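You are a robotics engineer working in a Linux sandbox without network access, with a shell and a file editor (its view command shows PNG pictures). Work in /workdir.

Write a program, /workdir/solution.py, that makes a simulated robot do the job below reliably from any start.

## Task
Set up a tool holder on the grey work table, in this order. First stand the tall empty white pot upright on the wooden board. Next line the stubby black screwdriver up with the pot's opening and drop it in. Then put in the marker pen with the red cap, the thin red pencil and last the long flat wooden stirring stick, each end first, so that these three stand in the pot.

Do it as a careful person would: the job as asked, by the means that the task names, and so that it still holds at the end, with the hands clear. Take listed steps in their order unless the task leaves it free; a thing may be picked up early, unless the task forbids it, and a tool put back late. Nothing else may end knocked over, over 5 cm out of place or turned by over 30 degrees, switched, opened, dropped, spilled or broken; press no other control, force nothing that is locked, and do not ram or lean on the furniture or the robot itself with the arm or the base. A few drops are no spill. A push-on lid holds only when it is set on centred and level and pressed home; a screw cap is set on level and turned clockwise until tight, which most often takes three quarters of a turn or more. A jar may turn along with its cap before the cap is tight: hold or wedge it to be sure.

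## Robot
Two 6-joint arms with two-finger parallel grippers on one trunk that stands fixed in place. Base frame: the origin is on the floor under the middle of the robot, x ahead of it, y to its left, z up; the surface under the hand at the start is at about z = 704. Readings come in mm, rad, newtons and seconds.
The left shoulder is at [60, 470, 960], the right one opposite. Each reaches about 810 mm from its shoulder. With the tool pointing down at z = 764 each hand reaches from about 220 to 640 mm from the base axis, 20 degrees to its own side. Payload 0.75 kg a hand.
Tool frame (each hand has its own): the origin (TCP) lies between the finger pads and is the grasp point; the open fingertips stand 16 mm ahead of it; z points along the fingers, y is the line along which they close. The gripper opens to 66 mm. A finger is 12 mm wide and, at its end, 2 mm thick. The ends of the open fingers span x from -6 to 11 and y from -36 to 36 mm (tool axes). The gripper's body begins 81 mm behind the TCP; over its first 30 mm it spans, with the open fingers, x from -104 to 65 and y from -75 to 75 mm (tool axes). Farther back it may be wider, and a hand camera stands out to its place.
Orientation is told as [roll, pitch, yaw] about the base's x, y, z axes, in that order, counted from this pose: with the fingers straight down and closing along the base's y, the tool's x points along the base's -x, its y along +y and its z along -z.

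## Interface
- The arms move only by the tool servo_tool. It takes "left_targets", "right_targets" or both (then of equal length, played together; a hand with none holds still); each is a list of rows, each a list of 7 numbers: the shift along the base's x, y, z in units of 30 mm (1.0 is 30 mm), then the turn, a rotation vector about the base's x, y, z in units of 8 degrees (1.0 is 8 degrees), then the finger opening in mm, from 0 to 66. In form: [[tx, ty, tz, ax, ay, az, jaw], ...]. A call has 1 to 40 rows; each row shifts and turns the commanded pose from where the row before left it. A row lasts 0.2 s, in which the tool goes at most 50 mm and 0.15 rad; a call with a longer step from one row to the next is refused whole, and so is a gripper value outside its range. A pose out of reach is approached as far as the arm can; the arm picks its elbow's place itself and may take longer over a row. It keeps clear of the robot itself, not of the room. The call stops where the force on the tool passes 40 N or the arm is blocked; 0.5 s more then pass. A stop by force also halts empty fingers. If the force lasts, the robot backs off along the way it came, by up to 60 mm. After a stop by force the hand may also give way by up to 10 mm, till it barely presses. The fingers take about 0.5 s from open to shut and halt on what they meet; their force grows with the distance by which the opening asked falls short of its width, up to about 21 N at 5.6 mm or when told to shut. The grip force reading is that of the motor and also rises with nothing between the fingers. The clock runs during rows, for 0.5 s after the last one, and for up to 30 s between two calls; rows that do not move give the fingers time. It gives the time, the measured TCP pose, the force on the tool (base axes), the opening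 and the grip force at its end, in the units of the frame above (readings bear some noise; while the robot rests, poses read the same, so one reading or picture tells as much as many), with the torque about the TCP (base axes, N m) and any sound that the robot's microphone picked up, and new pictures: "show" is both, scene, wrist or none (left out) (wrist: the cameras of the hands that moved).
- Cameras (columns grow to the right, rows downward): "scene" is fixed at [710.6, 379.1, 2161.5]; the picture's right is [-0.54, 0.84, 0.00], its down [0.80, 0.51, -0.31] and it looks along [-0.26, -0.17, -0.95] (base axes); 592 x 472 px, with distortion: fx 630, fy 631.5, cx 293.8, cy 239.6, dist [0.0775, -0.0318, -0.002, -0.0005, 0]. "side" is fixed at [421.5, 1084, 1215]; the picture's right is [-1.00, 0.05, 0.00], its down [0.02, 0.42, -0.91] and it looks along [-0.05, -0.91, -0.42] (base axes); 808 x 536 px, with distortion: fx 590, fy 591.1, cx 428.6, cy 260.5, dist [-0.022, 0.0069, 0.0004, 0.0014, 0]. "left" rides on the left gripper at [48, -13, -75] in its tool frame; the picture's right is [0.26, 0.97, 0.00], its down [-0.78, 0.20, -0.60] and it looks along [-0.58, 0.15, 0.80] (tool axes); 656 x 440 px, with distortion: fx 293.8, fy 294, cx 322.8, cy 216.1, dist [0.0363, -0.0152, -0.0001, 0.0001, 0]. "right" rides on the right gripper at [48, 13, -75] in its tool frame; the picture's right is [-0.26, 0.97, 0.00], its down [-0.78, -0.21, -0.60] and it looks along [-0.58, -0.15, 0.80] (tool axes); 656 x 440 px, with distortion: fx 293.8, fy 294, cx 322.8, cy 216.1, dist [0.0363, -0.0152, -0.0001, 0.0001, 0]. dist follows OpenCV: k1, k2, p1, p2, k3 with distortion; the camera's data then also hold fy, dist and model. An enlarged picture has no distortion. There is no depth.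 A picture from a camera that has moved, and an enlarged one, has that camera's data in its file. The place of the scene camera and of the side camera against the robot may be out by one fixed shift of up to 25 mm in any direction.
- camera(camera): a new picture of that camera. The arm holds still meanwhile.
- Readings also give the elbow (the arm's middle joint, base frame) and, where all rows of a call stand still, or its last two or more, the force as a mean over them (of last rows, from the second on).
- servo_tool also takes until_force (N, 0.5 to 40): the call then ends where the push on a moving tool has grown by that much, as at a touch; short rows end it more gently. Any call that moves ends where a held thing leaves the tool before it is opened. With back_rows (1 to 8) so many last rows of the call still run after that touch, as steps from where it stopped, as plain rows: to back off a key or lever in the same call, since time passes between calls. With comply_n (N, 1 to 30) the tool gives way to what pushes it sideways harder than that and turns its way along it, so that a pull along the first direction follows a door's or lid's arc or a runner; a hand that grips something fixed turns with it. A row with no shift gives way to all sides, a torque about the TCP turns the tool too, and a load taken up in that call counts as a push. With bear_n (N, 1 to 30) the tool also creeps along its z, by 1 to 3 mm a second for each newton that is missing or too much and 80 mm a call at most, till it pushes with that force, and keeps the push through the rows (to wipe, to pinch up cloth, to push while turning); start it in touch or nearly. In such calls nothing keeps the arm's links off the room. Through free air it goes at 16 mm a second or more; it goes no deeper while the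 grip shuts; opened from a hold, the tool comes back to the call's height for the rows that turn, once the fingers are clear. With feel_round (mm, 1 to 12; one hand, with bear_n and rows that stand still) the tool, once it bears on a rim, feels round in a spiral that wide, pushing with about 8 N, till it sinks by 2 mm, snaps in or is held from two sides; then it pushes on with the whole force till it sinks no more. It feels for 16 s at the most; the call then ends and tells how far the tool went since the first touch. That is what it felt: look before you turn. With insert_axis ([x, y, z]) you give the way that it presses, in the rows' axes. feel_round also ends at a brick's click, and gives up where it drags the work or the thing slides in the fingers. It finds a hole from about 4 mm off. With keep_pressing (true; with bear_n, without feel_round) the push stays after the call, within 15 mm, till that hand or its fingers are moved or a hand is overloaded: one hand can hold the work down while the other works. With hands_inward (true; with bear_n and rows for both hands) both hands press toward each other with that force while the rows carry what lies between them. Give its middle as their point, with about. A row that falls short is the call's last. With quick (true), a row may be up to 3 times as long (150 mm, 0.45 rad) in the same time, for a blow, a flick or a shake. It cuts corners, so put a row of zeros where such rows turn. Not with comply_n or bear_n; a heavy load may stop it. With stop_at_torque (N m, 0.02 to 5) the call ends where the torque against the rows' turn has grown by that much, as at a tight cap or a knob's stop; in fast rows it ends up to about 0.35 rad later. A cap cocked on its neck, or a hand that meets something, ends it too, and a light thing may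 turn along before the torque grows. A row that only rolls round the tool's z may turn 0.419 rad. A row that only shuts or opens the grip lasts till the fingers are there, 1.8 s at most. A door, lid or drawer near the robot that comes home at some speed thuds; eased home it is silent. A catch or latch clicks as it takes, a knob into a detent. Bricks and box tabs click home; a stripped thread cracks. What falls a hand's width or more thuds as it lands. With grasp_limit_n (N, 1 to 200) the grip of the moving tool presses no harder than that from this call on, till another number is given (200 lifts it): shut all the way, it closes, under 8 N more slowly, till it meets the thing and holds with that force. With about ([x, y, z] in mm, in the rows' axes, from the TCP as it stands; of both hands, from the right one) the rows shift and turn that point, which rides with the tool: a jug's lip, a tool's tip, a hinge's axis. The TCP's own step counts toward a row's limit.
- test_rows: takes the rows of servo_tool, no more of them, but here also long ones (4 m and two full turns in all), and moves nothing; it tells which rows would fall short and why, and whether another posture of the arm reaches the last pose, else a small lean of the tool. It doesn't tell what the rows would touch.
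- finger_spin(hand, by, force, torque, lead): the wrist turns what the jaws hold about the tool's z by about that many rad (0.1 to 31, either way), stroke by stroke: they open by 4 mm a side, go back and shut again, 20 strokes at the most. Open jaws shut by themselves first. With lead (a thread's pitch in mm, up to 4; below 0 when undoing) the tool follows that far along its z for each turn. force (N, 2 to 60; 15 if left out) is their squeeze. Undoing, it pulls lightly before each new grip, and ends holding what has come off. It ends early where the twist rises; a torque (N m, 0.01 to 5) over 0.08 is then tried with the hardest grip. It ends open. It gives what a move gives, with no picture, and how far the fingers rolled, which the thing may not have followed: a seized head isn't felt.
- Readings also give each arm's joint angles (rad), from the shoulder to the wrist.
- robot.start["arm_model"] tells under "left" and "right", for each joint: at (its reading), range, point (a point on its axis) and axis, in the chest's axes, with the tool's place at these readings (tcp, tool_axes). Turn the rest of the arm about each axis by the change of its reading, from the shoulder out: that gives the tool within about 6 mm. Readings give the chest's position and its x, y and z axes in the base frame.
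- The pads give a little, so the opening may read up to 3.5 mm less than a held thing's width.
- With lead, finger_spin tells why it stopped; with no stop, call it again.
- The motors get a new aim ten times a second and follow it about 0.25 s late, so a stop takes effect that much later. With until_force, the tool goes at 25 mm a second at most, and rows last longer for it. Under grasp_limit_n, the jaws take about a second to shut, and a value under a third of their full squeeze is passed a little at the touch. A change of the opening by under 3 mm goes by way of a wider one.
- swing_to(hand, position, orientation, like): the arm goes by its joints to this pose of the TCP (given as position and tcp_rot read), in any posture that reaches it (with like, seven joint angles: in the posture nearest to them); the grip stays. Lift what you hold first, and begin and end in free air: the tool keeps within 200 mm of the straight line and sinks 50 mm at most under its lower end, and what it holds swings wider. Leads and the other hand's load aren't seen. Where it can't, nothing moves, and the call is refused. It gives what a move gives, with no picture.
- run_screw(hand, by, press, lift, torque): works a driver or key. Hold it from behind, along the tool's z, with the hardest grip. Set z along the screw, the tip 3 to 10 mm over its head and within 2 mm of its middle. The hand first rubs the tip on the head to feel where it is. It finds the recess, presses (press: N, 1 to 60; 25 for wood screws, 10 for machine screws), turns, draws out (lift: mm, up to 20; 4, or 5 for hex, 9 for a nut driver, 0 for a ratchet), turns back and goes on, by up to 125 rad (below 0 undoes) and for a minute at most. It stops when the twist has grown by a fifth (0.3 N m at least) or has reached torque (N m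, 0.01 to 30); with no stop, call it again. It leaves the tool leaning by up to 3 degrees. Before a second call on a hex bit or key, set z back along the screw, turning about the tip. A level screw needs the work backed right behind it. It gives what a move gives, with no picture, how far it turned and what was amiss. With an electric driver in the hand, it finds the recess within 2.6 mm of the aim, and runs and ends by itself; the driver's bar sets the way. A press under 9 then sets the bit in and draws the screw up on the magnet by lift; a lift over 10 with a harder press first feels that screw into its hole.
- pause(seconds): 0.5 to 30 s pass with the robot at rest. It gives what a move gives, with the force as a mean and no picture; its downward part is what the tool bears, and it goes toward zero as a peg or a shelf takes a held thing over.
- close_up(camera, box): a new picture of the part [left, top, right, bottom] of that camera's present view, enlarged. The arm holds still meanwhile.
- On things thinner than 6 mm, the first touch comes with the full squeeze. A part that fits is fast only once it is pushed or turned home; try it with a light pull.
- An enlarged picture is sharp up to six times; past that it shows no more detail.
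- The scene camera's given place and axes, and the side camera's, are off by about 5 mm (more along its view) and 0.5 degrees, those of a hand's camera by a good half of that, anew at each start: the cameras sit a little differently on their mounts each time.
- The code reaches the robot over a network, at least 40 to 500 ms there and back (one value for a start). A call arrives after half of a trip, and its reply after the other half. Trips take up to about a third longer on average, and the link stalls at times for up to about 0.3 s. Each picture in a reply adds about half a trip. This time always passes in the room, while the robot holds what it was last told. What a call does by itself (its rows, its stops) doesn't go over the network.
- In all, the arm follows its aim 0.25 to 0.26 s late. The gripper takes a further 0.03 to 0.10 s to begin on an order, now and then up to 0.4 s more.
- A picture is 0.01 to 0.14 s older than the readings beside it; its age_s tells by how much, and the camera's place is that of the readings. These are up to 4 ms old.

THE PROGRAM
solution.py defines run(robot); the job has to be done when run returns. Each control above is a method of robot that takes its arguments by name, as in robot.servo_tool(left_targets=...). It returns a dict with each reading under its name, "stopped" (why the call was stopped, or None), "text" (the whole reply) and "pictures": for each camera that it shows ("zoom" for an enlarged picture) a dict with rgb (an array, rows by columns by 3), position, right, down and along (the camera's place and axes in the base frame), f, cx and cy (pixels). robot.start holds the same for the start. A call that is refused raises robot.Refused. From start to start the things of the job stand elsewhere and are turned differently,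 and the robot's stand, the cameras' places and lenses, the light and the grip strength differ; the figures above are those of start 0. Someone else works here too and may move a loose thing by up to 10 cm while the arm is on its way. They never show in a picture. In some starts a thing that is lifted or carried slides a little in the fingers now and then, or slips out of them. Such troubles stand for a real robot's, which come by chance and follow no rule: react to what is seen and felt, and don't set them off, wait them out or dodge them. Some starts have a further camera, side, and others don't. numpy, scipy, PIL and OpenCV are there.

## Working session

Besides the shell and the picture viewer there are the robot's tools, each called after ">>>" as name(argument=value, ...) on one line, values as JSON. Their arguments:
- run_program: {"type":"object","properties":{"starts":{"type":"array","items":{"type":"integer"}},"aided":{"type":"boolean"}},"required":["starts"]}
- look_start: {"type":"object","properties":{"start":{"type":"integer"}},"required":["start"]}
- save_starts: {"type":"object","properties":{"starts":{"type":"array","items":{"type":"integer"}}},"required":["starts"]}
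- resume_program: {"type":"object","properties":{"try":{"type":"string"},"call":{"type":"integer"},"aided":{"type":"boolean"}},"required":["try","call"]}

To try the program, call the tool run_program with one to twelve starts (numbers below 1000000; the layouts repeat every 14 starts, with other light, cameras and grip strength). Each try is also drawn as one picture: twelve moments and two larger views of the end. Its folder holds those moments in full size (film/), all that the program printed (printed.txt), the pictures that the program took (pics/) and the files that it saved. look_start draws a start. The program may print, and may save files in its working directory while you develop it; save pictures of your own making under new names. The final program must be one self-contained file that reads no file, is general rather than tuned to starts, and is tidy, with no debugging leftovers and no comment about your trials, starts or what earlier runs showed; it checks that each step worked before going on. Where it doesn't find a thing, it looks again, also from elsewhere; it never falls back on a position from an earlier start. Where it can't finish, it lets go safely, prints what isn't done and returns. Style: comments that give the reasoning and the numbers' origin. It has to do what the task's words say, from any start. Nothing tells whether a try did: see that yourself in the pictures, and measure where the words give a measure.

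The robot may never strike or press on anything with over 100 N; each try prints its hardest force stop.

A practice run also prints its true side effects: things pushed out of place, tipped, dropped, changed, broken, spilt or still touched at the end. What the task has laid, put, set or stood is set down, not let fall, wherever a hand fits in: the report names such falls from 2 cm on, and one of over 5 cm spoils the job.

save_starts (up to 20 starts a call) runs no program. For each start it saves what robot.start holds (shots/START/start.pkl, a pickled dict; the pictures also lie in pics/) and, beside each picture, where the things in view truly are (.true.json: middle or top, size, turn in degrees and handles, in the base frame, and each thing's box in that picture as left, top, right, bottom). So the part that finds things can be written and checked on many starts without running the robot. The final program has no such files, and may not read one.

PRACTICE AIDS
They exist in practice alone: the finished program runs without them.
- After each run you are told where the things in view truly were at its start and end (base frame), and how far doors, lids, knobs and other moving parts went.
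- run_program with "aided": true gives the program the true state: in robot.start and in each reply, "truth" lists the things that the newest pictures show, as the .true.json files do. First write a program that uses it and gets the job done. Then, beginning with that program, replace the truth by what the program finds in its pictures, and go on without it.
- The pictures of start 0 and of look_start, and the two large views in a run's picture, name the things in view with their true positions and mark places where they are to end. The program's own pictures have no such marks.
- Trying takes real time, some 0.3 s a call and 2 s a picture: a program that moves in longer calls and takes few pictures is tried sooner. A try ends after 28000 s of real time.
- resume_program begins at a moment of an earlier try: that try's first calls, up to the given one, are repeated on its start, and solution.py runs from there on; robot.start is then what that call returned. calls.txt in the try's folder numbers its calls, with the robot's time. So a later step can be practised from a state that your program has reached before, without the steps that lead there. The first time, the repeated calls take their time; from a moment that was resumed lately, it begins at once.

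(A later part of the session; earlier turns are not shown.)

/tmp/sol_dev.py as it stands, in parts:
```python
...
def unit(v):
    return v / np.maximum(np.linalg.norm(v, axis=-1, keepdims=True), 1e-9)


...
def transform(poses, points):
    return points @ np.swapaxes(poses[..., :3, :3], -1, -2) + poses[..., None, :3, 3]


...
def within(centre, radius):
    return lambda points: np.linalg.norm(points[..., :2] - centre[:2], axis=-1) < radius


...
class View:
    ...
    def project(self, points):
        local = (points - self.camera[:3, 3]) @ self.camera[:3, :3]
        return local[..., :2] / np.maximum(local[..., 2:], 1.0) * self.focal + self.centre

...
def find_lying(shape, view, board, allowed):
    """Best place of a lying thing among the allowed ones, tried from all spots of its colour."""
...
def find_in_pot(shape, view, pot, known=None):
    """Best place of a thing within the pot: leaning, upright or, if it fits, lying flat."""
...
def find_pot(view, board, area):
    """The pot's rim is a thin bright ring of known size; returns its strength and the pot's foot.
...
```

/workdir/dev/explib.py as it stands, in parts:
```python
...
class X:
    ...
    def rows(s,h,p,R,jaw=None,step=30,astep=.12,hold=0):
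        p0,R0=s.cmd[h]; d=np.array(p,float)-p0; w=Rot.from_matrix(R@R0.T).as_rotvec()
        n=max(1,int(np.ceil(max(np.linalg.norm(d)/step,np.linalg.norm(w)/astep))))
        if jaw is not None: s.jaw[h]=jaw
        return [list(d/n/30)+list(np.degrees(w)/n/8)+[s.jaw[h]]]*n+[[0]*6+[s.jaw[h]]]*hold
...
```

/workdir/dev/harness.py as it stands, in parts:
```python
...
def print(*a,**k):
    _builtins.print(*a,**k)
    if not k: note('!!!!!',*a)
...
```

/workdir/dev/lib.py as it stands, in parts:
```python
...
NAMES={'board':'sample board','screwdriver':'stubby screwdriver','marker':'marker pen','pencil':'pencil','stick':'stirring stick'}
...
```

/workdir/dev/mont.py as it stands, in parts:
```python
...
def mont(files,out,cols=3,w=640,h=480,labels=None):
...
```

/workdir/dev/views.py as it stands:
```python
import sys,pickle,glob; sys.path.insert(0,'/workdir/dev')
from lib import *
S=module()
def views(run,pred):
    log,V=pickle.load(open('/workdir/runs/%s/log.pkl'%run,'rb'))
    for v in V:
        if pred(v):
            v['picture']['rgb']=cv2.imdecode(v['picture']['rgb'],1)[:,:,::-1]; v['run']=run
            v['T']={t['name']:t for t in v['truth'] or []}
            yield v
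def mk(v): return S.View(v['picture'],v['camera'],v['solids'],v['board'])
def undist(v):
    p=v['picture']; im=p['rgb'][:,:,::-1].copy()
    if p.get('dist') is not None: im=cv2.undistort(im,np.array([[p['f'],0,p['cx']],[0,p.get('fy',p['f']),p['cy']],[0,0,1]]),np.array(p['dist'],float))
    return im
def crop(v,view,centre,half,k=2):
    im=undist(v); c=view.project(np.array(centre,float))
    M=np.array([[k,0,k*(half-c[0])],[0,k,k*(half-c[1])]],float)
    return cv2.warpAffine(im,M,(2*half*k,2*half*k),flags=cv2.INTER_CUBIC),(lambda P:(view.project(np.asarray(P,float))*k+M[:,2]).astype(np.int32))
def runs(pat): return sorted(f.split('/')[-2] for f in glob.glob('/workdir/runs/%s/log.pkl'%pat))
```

```bash
cd /workdir; grep -v "^  #" runs/019_start62/notes.txt | cut -c1-170 | sed -n 1,140p
```

```text
===== calibrate
STATE 0 calibrate call 0
calibrate board 1.0 [ 389.27 -113.95  710.  ] [1.   0.03 0.  ]
low look board 0.875 [ 10.68 -17.51   0.  ]
low look board 0.875 [24.12  1.05  0.  ]
low look board 0.824999988079071 [ -0.01 -24.34   0.  ]
low look board 0.625 [ 25.86 -35.17   0.  ]
low look board 0.5637546181678772 [ -2.41 -49.16   0.  ]
low look board 0.75 [ 16.14 -27.01   0.  ]
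low look board 0.7749999761581421 [ 16.26 -13.3    0.  ]
low look board 0.889572137966752 [23.64 -2.46  0.  ]
low look board 0.925000011920929 [ 5.68 -3.24  0.  ]
low look board 0.8999999761581421 [ 28.18 -21.3    0.  ]
low look board 0.800000011920929 [ 10.57 -27.2    0.  ]
low look board 0.800000011920929 [ 23.38 -13.88   0.  ]
low look board 1.0 [-0.65  1.65  0.  ]
===== stand_pot
STATE 1 stand_pot call 53
survey pot 0.9647704 [486.  85. 704.]
survey board 1.0 [ 402.55 -141.06  710.  ] [1.   0.02 0.  ]
survey screwdriver 0.9266206248139497 [ 467.3  -503.72  720.5 ] [-0.71 -0.7   0.  ]
survey marker 0.9681851669447497 [ 548.08 -298.81  713.  ] [-0.94  0.33  0.  ]
survey pencil 0.9535154365003109 [ 352.75 -328.69  708.  ] [-0.82 -0.58  0.  ]
survey stick 0.9986711202654988 [483.85 276.82 708.  ] [0.99 0.16 0.  ]
refind pot 0.90564704 [485.  87. 704.]
refind pot 0.74646795 [485.  88. 704.]
pinch_pot 0.15804871653074315
TRUE mixing pot [408.0, -133.0, 825.0] yaw 82.0 tilt 6 [752.0, 898.0]
survey board 0.21250000596046448 [401.29 -97.6  710.  ] [0.99 0.11 0.  ]
carry_pot -0.3469873345746919
refind pot 0.91368824 [ 408. -133.  716.]
===== screwdriver
STATE 2 screwdriver call 97
survey pot 0.97036004 [ 408. -134.  716.]
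survey board 0.26249998807907104 [402.49 -94.26 710.  ] [ 1. -0.  0.]
survey screwdriver 0.9258818484668154 [ 467.3  -503.72  720.5 ] [-0.71 -0.7   0.  ]
survey marker 0.9697584105888382 [ 548.05 -298.8   713.  ] [-0.94  0.33  0.  ]
survey pencil 0.956886594183743 [ 352.72 -328.7   708.  ] [-0.82 -0.58  0.  ]
survey stick 0.9986629409395391 [483.8  276.89 708.  ] [-0.99 -0.16  0.  ]
locate screwdriver 0.9258818484668154 [ 467.3  -503.72  720.5 ] [-0.71 -0.7   0.  ]
locate screwdriver 0.9990695416927338 [ 469.99 -508.45  720.5 ] [-0.7  -0.71  0.  ]
PLAN screwdriver right cost 1.06 end 1 slant 35 lean -0 goal [ 414.52 -136.76  825.33] [ 0.3  -0.17 -0.94]
low look screwdriver 0.9879550624173135 [-1.35  0.03  0.  ]
touch 0.6852528906367752
HELD stubby screwdriver middle off (tool axes) [-0.6  -4.13 -0.  ] tilt 71 expected 70 z [870.0, 972.0]
hover pot 0.97751975 [ 408. -134.  716.]
hover pot 0.97751975 [ 408. -134.  716.]
insert 0.2585759493550768
TRUE mixing pot [404.0, -128.0, 781.0] yaw 84.0 tilt 0 [716.0, 846.0]
TRUE stubby screwdriver [398.0, -130.0, 736.0] yaw -27.0 tilt 22 [714.0, 759.0]
refind pot 0.961232 [ 402. -131.  716.]
in pot screwdriver 0.6994441896677017 [ 396.04 -133.06  736.5 ] [ 0.9  -0.43  0.  ]
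===== marker
STATE 3 marker call 144
survey pot 0.9808372 [ 401. -131.  716.]
survey board 0.21875 [ 459.24 -140.49  710.  ] [1.   0.01 0.  ]
survey marker 0.9658541979733855 [ 548.1  -298.75  713.  ] [-0.94  0.33  0.  ]
survey pencil 0.957447568885982 [ 352.73 -328.69  708.  ] [-0.82 -0.58  0.  ]
survey stick 0.9986544659477659 [484.02 276.84 708.  ] [0.99 0.16 0.  ]
locate marker 0.9658541979733855 [ 548.1  -298.75  713.  ] [-0.94  0.33  0.  ]
locate marker 0.6499999761581421 [ 550.31 -297.43  713.  ] [-0.95  0.31  0.  ]
PLAN marker right cost 3.99 end -1 slant 38 lean 0 goal [ 437.02 -121.62  788.01] [0.18 0.05 0.98]
REGRIP? 1.3575535122319708 [ 550.31 -329.43  713.  ] [-0.94  0.34  0.  ]
low look marker 0.6499999761581421 [1.31 0.8  0.  ]
touch -0.7141507811666088
lay_down -0.39970614451158326
survey pot 0.9799734 [ 401. -131.  716.]
survey board 0.21875 [ 459.42 -140.52  710.  ] [1.   0.01 0.  ]
survey marker 0.9752085079089738 [ 549.22 -330.74  713.  ] [-0.94  0.34  0.  ]
survey pencil 0.9560765055939555 [ 352.77 -328.7   708.  ] [-0.82 -0.58  0.  ]
survey stick 0.9986092194230878 [483.82 276.93 708.  ] [-0.99 -0.17  0.  ]
locate marker 0.9752085079089738 [ 549.22 -330.74  713.  ] [-0.94  0.34  0.  ]
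locate marker 0.8755828328430653 [ 468.33 -307.71  713.  ] [ 0.98 -0.2   0.  ]
PLAN marker right cost 3.02 end 1 slant 38 lean -0 goal [ 437.02 -121.62  788.01] [-0.18 -0.05 -0.98]
low look marker 0.6849182471632957 [-4.34  0.69  0.  ]
touch -2.116716633120518
!!!!! Setback while putting in the marker: the fingers missed the marker
===== marker
STATE 4 marker call 210
survey pot 0.9799268 [ 401. -131.  716.]
survey board 0.21875 [ 459.68 -140.51  710.  ] [1.   0.01 0.  ]
survey marker 0.9730390679906122 [ 549.23 -330.74  713.  ] [-0.94  0.34  0.  ]
survey pencil 0.9556009387597442 [ 325.74 -277.98  708.  ] [-0.99  0.16  0.  ]
survey stick 0.9989683074672939 [483.81 276.7  708.  ] [0.99 0.16 0.  ]
locate marker 0.9730390679906122 [ 549.23 -330.74  713.  ] [-0.94  0.34  0.  ]
locate marker 0.8422862249426544 [ 470.31 -305.22  713.  ] [ 0.96 -0.27  0.  ]
PLAN marker right cost 2.51 end 1 slant -38 lean -0 goal [ 437.02 -121.62  788.01] [-0.18 -0.05 -0.98]
REGRIP? 1.4380226956588413 [ 502.31 -337.22  713.  ] [ 0.17 -0.98  0.  ]
low look marker 0.6499999761581421 [0.2  1.77 0.  ]
touch -0.15617688703491694
lay_down -0.9059419637320616
survey pot 0.97950876 [ 401. -131.  716.]
survey board 0.21875 [ 459.63 -140.62  710.  ] [1.   0.01 0.  ]
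survey marker 0.8915724435355514 [ 510.11 -420.97  713.  ] [-0.21  0.98  0.  ]
survey pencil 0.9549128115177155 [ 325.88 -278.16  708.  ] [-0.99  0.16  0.  ]
survey stick 0.9985375571741315 [483.89 276.73 708.  ] [-0.99 -0.16  0.  ]
locate marker 0.8915724435355514 [ 510.11 -420.97  713.  ] [-0.21  0.98  0.  ]
locate marker 0.9999999701976776 [ 512.22 -420.33  713.  ] [-0.19  0.98  0.  ]
PLAN marker right cost 1.03 end -1 slant 38 lean 0 goal [ 437.02 -121.62  788.01] [0.18 0.05 0.98]
low look marker 0.6499999761581421 [-0.02  0.91  0.  ]
touch -2.803633281789189
HELD marker pen middle off (tool axes) [-2.89  0.97 -0.38] tilt 80 expected 79 z [877.0, 1015.0]
hover pot 0.97541404 [ 401. -131.  716.]
hover pot 0.97541404 [ 401. -131.  716.]
insert -2.263046911598508
TRUE mixing pot [404.0, -128.0, 781.0] yaw 84.0 tilt 0 [716.0, 846.0]
TRUE stubby screwdriver [398.0, -130.0, 736.0] yaw -27.0 tilt 22 [714.0, 759.0]
TRUE marker pen [443.0, -119.0, 787.0] yaw 17.0 tilt 77 [719.0, 856.0]
refind pot 0.9709705 [ 403. -131.  716.]
in pot screwdriver 0.9157727718353271 [ 397.04 -133.06  736.5 ] [ 0.9  -0.43  0.  ]
in pot marker 0.908279538154602 [ 439.3  -121.99  787.1 ] [0.29 0.06 0.95]
===== pencil
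STATE 5 pencil call 307
survey pot 0.9794681 [ 401. -131.  716.]
survey board 0.21875 [ 460.69 -140.81  710.  ] [1.   0.01 0.  ]
survey pencil 0.9556624358519912 [ 325.93 -278.06  708.  ] [-0.99  0.16  0.  ]
survey stick 0.9985851207748055 [483.96 276.95 708.  ] [-0.99 -0.16  0.  ]
locate pencil 0.9556624358519912 [ 325.93 -278.06  708.  ] [-0.99  0.16  0.  ]
locate pencil 0.9999999776482582 [ 327.83 -278.04  708.  ] [-0.99  0.16  0.  ]
PLAN pencil right cost 0.38 end 1 slant 30 lean -0 goal [390.31 -83.65 805.61] [ 0.04 -0.15 -0.99]
low look pencil 0.7187499776482582 [-1.27 -0.32  0.  ]
touch -1.2826490756850717
HELD pencil middle off (tool axes) [-2.49 -2.48  0.03] tilt 89 expected 81 z [879.0, 1050.0]
hover pot 0.9765118 [ 401. -131.  716.]
hover pot 0.9765118 [ 401. -131.  716.]
insert -3.03048521107587
TRUE mixing pot [405.0, -129.0, 781.0] yaw 84.0 tilt 0 [716.0, 846.0]
TRUE stubby screwdriver [399.0, -131.0, 736.0] yaw -27.0 tilt 22 [714.0, 759.0]
TRUE marker pen [405.0, -118.0, 771.0] yaw 158.0 tilt 137 [718.0, 824.0]
TRUE pencil [387.0, -133.0, 787.0] yaw 77.0 tilt 84 [718.0, 856.0]
refind pot 0.9269081 [ 402. -132.  716.]
in pot screwdriver 0.5712401106953621 [ 396.04 -134.06  736.5 ] [ 0.9  -0.43  0.  ]
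in pot marker 0.988206404261291 [ 403.38 -121.04  770.67] [-0.71  0.28  0.65]
in pot pencil 0.8100589960813522 [ 385.47 -133.59  787.24] [ 0.15  0.64 -0.75]
===== stick
STATE 6 stick call 357
survey pot 0.9651119 [ 402. -132.  716.]
survey board 0.21875 [ 460.98 -140.51  710.  ] [1.   0.02 0.  ]
survey stick 0.9984287492770818 [484.1  276.94 708.  ] [-0.99 -0.16  0.  ]
locate stick 0.9984287492770818 [484.1  276.94 708.  ] [-0.99 -0.16  0.  ]
```

```bash
cd /workdir; cat dev/lib.py | head -60; cat > dev/tloc.py <<'E'
# finder of lying things on all logged close looks and overviews: score and error against the truth
import sys,time; sys.path.insert(0,'/workdir/dev')
from views import *
ims=[];L=[]
sh=[t for t in S.TOOLS if t.name==sys.argv[1]][0]
for r in sum([runs(p) for p in sys.argv[2:]],[]):
    for v in views(r,lambda v:v['stack'][:2]==['look_at','locate']):
        t=v['T'].get(NAMES[sh.name])
        if t is None or t['centre'][2]>745: continue
        view=mk(v); c=np.array(t['centre'],float)
        px=view.project(c)
        if np.abs(px-view.size/2).max()>130: continue
        near=S.within(c,112+sh.length/2)
        sc,P=S.find_lying(sh,view,v['board'],lambda p:near(p)&~S.within(v['pot'],67)(p))
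        e=P[:3,3]-c; dy=(np.degrees(np.arctan2(P[1,0],P[0,0]))-t['yaw']+180)%360-180
        print(r,v['call'],'%.2f'%sc,e.round(0),'%.0f'%dy)
        if sc<0.85 or np.abs(e).max()>15:
            im,pr=crop(v,view,c,110)
            a,b=pr(S.transform(P,np.array([[-.5,0,0],[.5,0,0]])*sh.length)); cv2.arrowedLine(im,tuple(map(int,a)),tuple(map(int,b)),(0,255,0),1,cv2.LINE_AA)
            ims.append(im); L.append(r+' #%d %.2f'%(v['call'],sc))
if ims: mont(ims,'/tmp/m.png',4,330,330,L)
E
python3 dev/tloc.py marker '01[4-9]*'
```

```text
import sys,glob,types
sys.path.insert(0,'/workdir/dev')
from common import *
def source(): return ''.join(open(f).read() for f in sorted(glob.glob('/workdir/src/[0-9]_*.py')))
def module():
    open('/tmp/sol_dev.py','w').write(source()); sys.path.insert(0,'/tmp')
    import sol_dev; return sol_dev
NAMES={'board':'sample board','screwdriver':'stubby screwdriver','marker':'marker pen','pencil':'pencil','stick':'stirring stick'}
class Fake:
    def __init__(s,start): s.start=start
014_start20 167 0.65 [-4. -4.  0.] 0
014_start20 207 0.84 [-88.  19.   0.] -170
014_start20 234 0.65 [-3. -3.  0.] 1
014_start21 156 1.00 [-1. -1.  0.] -0
014_start22 178 0.65 [-1. -2.  0.] 1
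014_start23 154 1.00 [-6. -3.  0.] -1
014_start23 199 1.00 [-6. -3.  0.] -2
014_start25 184 1.00 [ 2. -2.  0.] -1
014_start27 149 1.00 [ 5. -0.  0.] -1
015_start29 154 0.97 [-0. -2.  0.] -3
015_start29 195 0.63 [-1. -1.  0.] -3
015_start29 226 0.69 [-1. -2.  0.] -3
015_start29 259 0.66 [-1. -1.  0.] -2
015_start29 291 0.63 [-1. -1.  0.] -3
015_start30 158 1.00 [3. 7. 0.] 1
015_start30 197 1.00 [3. 7. 0.] 1
015_start31 156 1.00 [-1. -6.  0.] -1
015_start31 186 1.00 [-2. -6.  0.] -1
015_start31 239 1.00 [-2. -6.  0.] -1
015_start31 338 1.00 [-1. -6.  0.] -1
015_start31 392 0.65 [-1. -3.  0.] -1
015_start32 186 0.60 [-9.  3.  0.] -1
015_start33 158 1.00 [ 0. -0.  0.] 0
015_start34 158 0.65 [-5. -2.  0.] 0
015_start34 202 1.00 [-4. -2.  0.] -0
015_start35 156 1.00 [-1. -0.  0.] 0
015_start36 154 0.65 [-1. -0.  0.] 1
015_start37 154 1.00 [-5. -2.  0.] -1
015_start37 197 1.00 [-5. -2.  0.] -1
015_start41 159 1.00 [ 5. -0.  0.] -0
016_start29 158 0.72 [-1. -2.  0.] -3
016_start31 160 0.99 [-1. -6.  0.] -1
016_start42 113 0.65 [-88.   4.   0.] 179
016_start42 165 0.97 [-1. -2.  0.] -2
016_start43 162 0.88 [-0. -2.  0.] -2
016_start44 182 1.00 [2. 6. 0.] 0
016_start44 219 1.00 [3. 6. 0.] 1
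016_start45 157 1.00 [-1. -4.  0.] -1
016_start46 149 0.19 [74.  3.  0.] 147
016_start46 151 0.19 [73.  2.  0.] 146
016_start46 154 0.19 [70. 44.  0.] -173
016_start46 159 0.72 [-10.   5.   0.] -1
016_start47 155 1.00 [0. 0. 0.] 1
018_start48 133 0.81 [-2. -3.  0.] -1
018_start48 181 0.65 [-6. -1.  0.] 0
018_start48 217 1.00 [-4. -2.  0.] -1
018_start55 148 1.00 [ 5. -0.  0.] -1
019_start56 183 0.99 [0. 0. 0.] -2Traceback (most recent call last):
  File "/workdir/dev/tloc.py", line 15, in <module>
    e=P[:3,3]-c; dy=(np.degrees(np.arctan2(P[1,0],P[0,0]))-t['yaw']+180)%360-180
      ~^^^^^^
TypeError: 'NoneType' object is not subscriptable
```

```bash
cd /workdir; sed -i 's/^        e=P\[:3,3\]-c; dy/        if P is None: continue\n        e=P[:3,3]-c; dy/' dev/tloc.py; python3 dev/tloc.py marker '014*' '015_start3[1-6]' '016*' '019*' | awk '$3<0.9'
```

```text
014_start20 167 0.65 [-4. -4.  0.] 0
014_start20 207 0.84 [-88.  19.   0.] -170
014_start20 234 0.65 [-3. -3.  0.] 1
014_start22 178 0.65 [-1. -2.  0.] 1
015_start31 392 0.65 [-1. -3.  0.] -1
015_start32 186 0.60 [-9.  3.  0.] -1
015_start34 158 0.65 [-5. -2.  0.] 0
015_start36 154 0.65 [-1. -0.  0.] 1
016_start29 158 0.72 [-1. -2.  0.] -3
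016_start42 113 0.65 [-88.   4.   0.] 179
016_start43 162 0.88 [-0. -2.  0.] -2
016_start46 149 0.19 [74.  3.  0.] 147
016_start46 151 0.19 [73.  2.  0.] 146
016_start46 154 0.19 [70. 44.  0.] -173
016_start46 159 0.72 [-10.   5.   0.] -1
019_start60 142 0.65 [-9.  5.  0.] 1
019_start60 184 0.60 [-8.  3.  0.] -1
019_start62 152 0.65 [-5. -5.  0.] -0
019_start62 191 0.88 [-89.  17.   0.] -173
019_start62 218 0.85 [-87.  20.   0.] -177
019_start64 153 0.65 [-0. -3.  0.] 1
019_start66 149 0.63 [ 1. -4.  0.] -3
```

View /tmp/m.png

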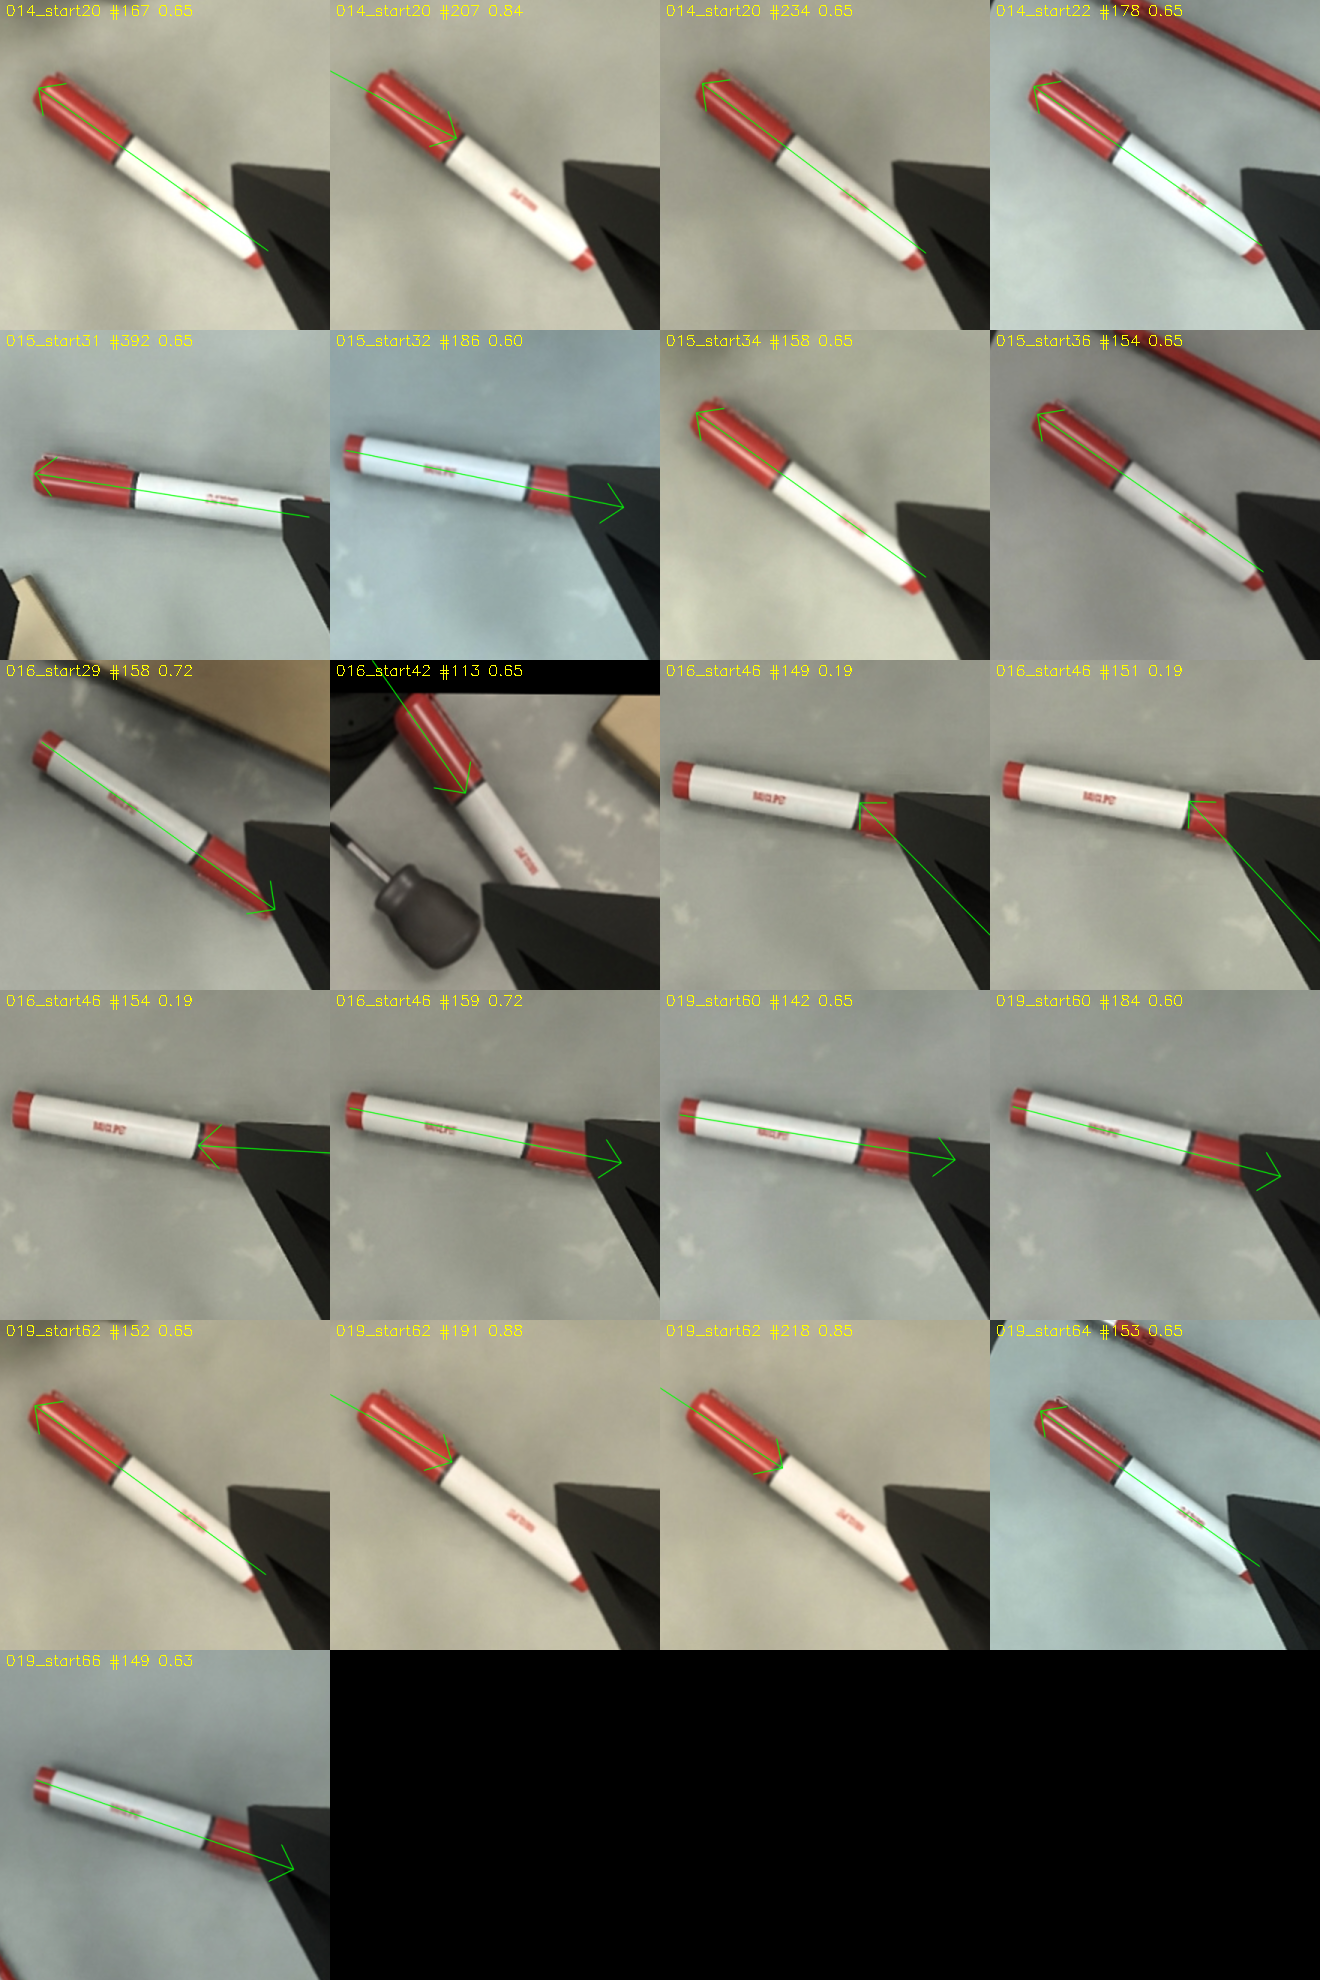

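```bash
cd /workdir; grep -v "^  #" runs/019_start64/notes.txt | cut -c1-170 | awk '/===== stick/{p=1} p'; python3 dev/tinpot.py 019_start64
```

```text
===== stick
STATE 5 stick call 262
survey pot 0.9365095 [555.  43. 716.]
survey board 0.2374880313873291 [604.56  27.55 710.  ] [ 0.98 -0.21  0.  ]
survey stick 0.9990807622671127 [552.63 333.54 708.  ] [-1.    0.01  0.  ]
locate stick 0.9990807622671127 [552.63 333.54 708.  ] [-1.    0.01  0.  ]
locate stick 0.6333333626389503 [552.5  337.15 708.  ] [ 1.   -0.01  0.  ]
PLAN stick left cost 1.10 end 1 slant 13 lean -0 goal [609.96  28.27 838.86] [-0.17  0.05 -0.98]
low look stick 0.5000000074505806 [-0.15 -1.77  0.  ]
touch 1.3446526027848904
!!!!! Setback while putting in the stick: stopped (left hand): the held thing left the tool; the commanded pose is now the measured one
===== stick
STATE 6 stick call 292
survey pot 0.9363326 [555.  43. 716.]
survey board 0.23750001192092896 [604.32  27.52 710.  ] [ 0.98 -0.21  0.  ]
survey stick 1.0000000149011612 [541.59 333.03 708.  ] [ 1.   -0.01  0.  ]
TRUE mixing pot [552.0, 45.0, 781.0] yaw 2.0 tilt 0 [716.0, 846.0]
TRUE stubby screwdriver [547.0, 52.0, 736.0] yaw -119.0 tilt 64 [710.0, 763.0]
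TRUE marker pen [507.0, 32.0, 788.0] yaw -165.0 tilt 98 [720.0, 856.0]
TRUE pencil [557.0, -4.0, 804.0] yaw 102.0 tilt 100 [719.0, 889.0]
refind pot 0.8872604 [555.  42. 716.]
in pot screwdriver 0.9845623776316643 [551.53  49.21 736.5 ] [-0.39 -0.92  0.  ]
in pot marker 0.8896301761269569 [512.39  34.23 787.87] [-0.21 -0.05  0.98]
in pot pencil 0.79255790123716 [560.63  -6.05 803.55] [-0.05  0.28 -0.96]
in pot stick 0.2602439969778061 [579.08  59.28 812.49] [-0.43 -0.5  -0.75]
TRUE mixing pot [552.0, 45.0, 781.0] yaw 2.0 tilt 0 [716.0, 846.0]
TRUE stubby screwdriver [547.0, 52.0, 736.0] yaw -119.0 tilt 64 [710.0, 763.0]
TRUE marker pen [507.0, 32.0, 788.0] yaw -165.0 tilt 98 [720.0, 856.0]
TRUE pencil [557.0, -4.0, 804.0] yaw 102.0 tilt 100 [719.0, 889.0]
refind pot 0.8806467 [556.  44. 716.]
in pot screwdriver 0.9294503651559353 [552.53  51.21 736.5 ] [-0.39 -0.92  0.  ]
in pot marker 0.49311185788246803 [530.29  22.54 783.11] [-0.45  0.2   0.87]
in pot pencil 0.6965588256716728 [561.19  -5.08 803.83] [-0.08  0.26 -0.96]
in pot stick 0.8660400683729677 [504.6   11.48 839.89] [ 0.07  0.05 -1.  ]
019_start64 145  | 0.79   2   0   0 y   6 | ( 0.01)                | ( 0.00)                | ( 0.35)                1.3s
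019_start64 203  | 1.01   2   0   0 y   6 | 0.80   2   5  -0 y  -1 | ( 0.27)                | ( 0.29)                1.2s
019_start64 262  | 1.00   2   0   0 y   6 | 0.86   2   4  -0 y   2 | 0.80   0   1  -1 y  -1 | ( 0.32)                1.2s
019_start64 299  | 0.99   2   0   0 y   6 | 0.87   2   5  -0 y  -2 | 0.79   1   1  -0 y  -1 | ( 0.25)                1.2s
019_start64 306  | 0.94   2   0   0 y   6 | 0.49  19  -8  -5 y -39 | 0.67   0  -0  -0 y   6 | ( 0.80)                1.1s
```

View /tmp/m.png

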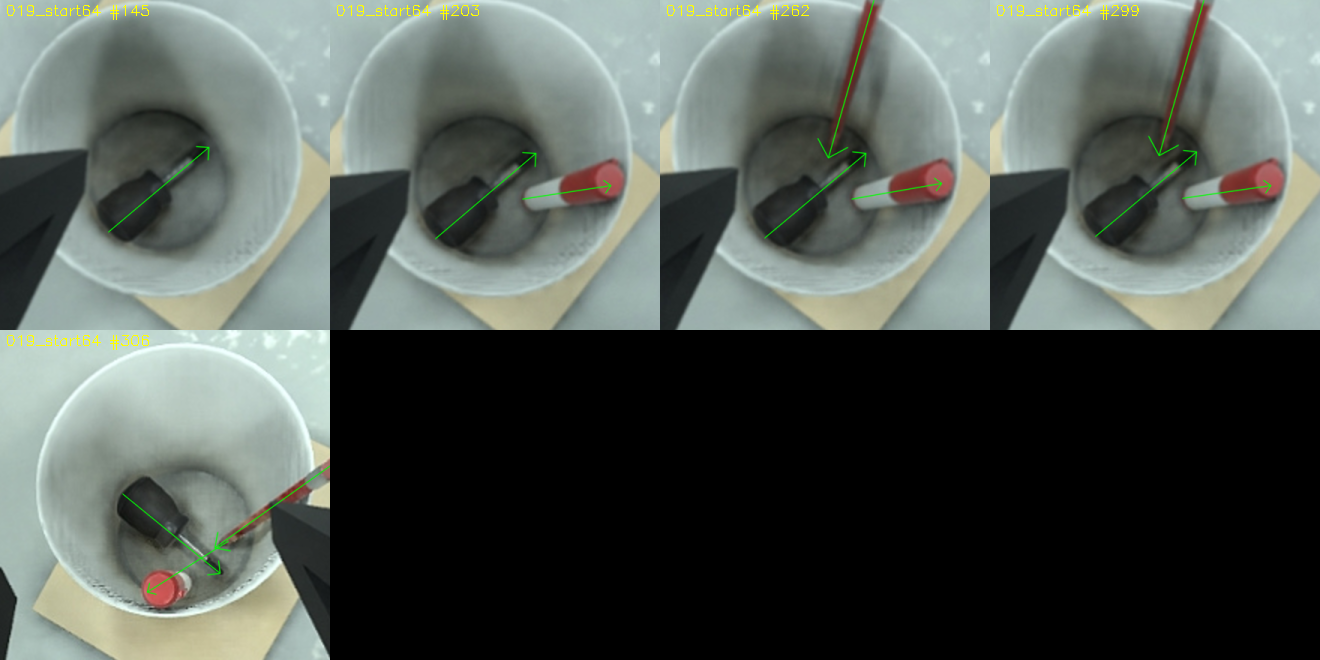

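```bash
cd /workdir; cat > dev/tstick.py <<'E'
import sys,time; sys.path.insert(0,'/workdir/dev')
from views import *
sh=[t for t in S.TOOLS if t.name==sys.argv[1]][0]
ims=[];L=[];rows=[]
for r in sum([runs(p) for p in sys.argv[2:]],[]):
    for v in views(r,lambda v:'inspect' in v['stack']):
        if 'mixing pot' not in v['T']: continue
        view=mk(v); c=np.array(v['T']['mixing pot']['centre'],float)
        s,pot=S.find_pot(view,v['board'],c[:2]+np.array([[-20],[20]])); off=np.r_[pot[:2]-c[:2],0]
        sc,P=S.find_in_pot(sh,view,pot); t=v['T'].get(NAMES[sh.name]); there=t is not None and np.hypot(*(t['centre']-c)[:2])<70
        ang=np.degrees(np.arccos(abs(P[:3,0]@S.unit(P[:3,3]-view.camera[:3,3]))))
        e=np.linalg.norm(P[:3,3]-off-t['centre']) if there else -1
        rows.append((there,sc,ang,e,r,v['call']))
        if (not there and sc>0.42) or (there and (sc<0.55 or e>20)):
            im,pr=crop(v,view,c+[0,0,50],150)
            a,b=pr(S.transform(P,np.array([[-65,0,0],[65,0,0]]))); cv2.arrowedLine(im,tuple(map(int,a)),tuple(map(int,b)),(0,255,0),1,cv2.LINE_AA)
            ims.append(im); L.append('%s #%d %.2f'%(r,v['call'],sc))
print('present',' '.join('%.2f/%.0f/%.0f'%x[1:4] for x in sorted(rows) if x[0]))
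print('absent',' '.join('%.2f/%.0f'%x[1:3] for x in sorted(rows)[::-1] if not x[0])[:400])
if ims: mont(ims,'/tmp/m.png',4,330,330,L)
E
python3 dev/tstick.py stick '01[4-9]*'
```

```text
present 0.27/33/4 0.39/47/93 0.64/25/8 0.76/41/15 0.78/24/9 0.84/27/22 0.85/23/6 0.86/46/4 0.86/20/14 0.87/19/40 0.89/21/37 0.90/24/4 0.90/31/3 0.91/24/6 0.91/16/5 0.91/16/4 0.92/16/9 0.92/15/6 0.92/24/18 0.93/19/6 0.93/17/3 0.93/18/4 0.93/16/11 0.94/24/6 0.95/17/5 0.95/17/6 0.97/20/3 0.97/16/6 0.98/18/4 0.98/17/5 1.00/16/5 1.00/19/8 1.00/17/5 1.00/16/10 1.00/17/4 1.00/19/4
absent 0.80/0 0.38/46 0.37/45 0.37/44 0.37/40 0.36/44 0.35/39 0.35/42 0.35/40 0.35/38 0.35/45 0.35/40 0.34/45 0.34/43 0.34/44 0.34/46 0.34/46 0.34/39 0.32/44 0.32/42 0.32/39 0.32/44 0.31/54 0.31/50 0.31/45 0.31/41 0.31/46 0.29/46 0.29/45 0.29/42 0.29/40 0.29/41 0.29/44 0.28/39 0.28/44 0.28/46 0.27/46 0.27/34 0.27/46 0.27/52 0.27/46 0.27/34 0.26/38 0.26/46 0.26/47 0.26/54 0.25/44 0.25/40 0.25/38 0.25/42 0
```

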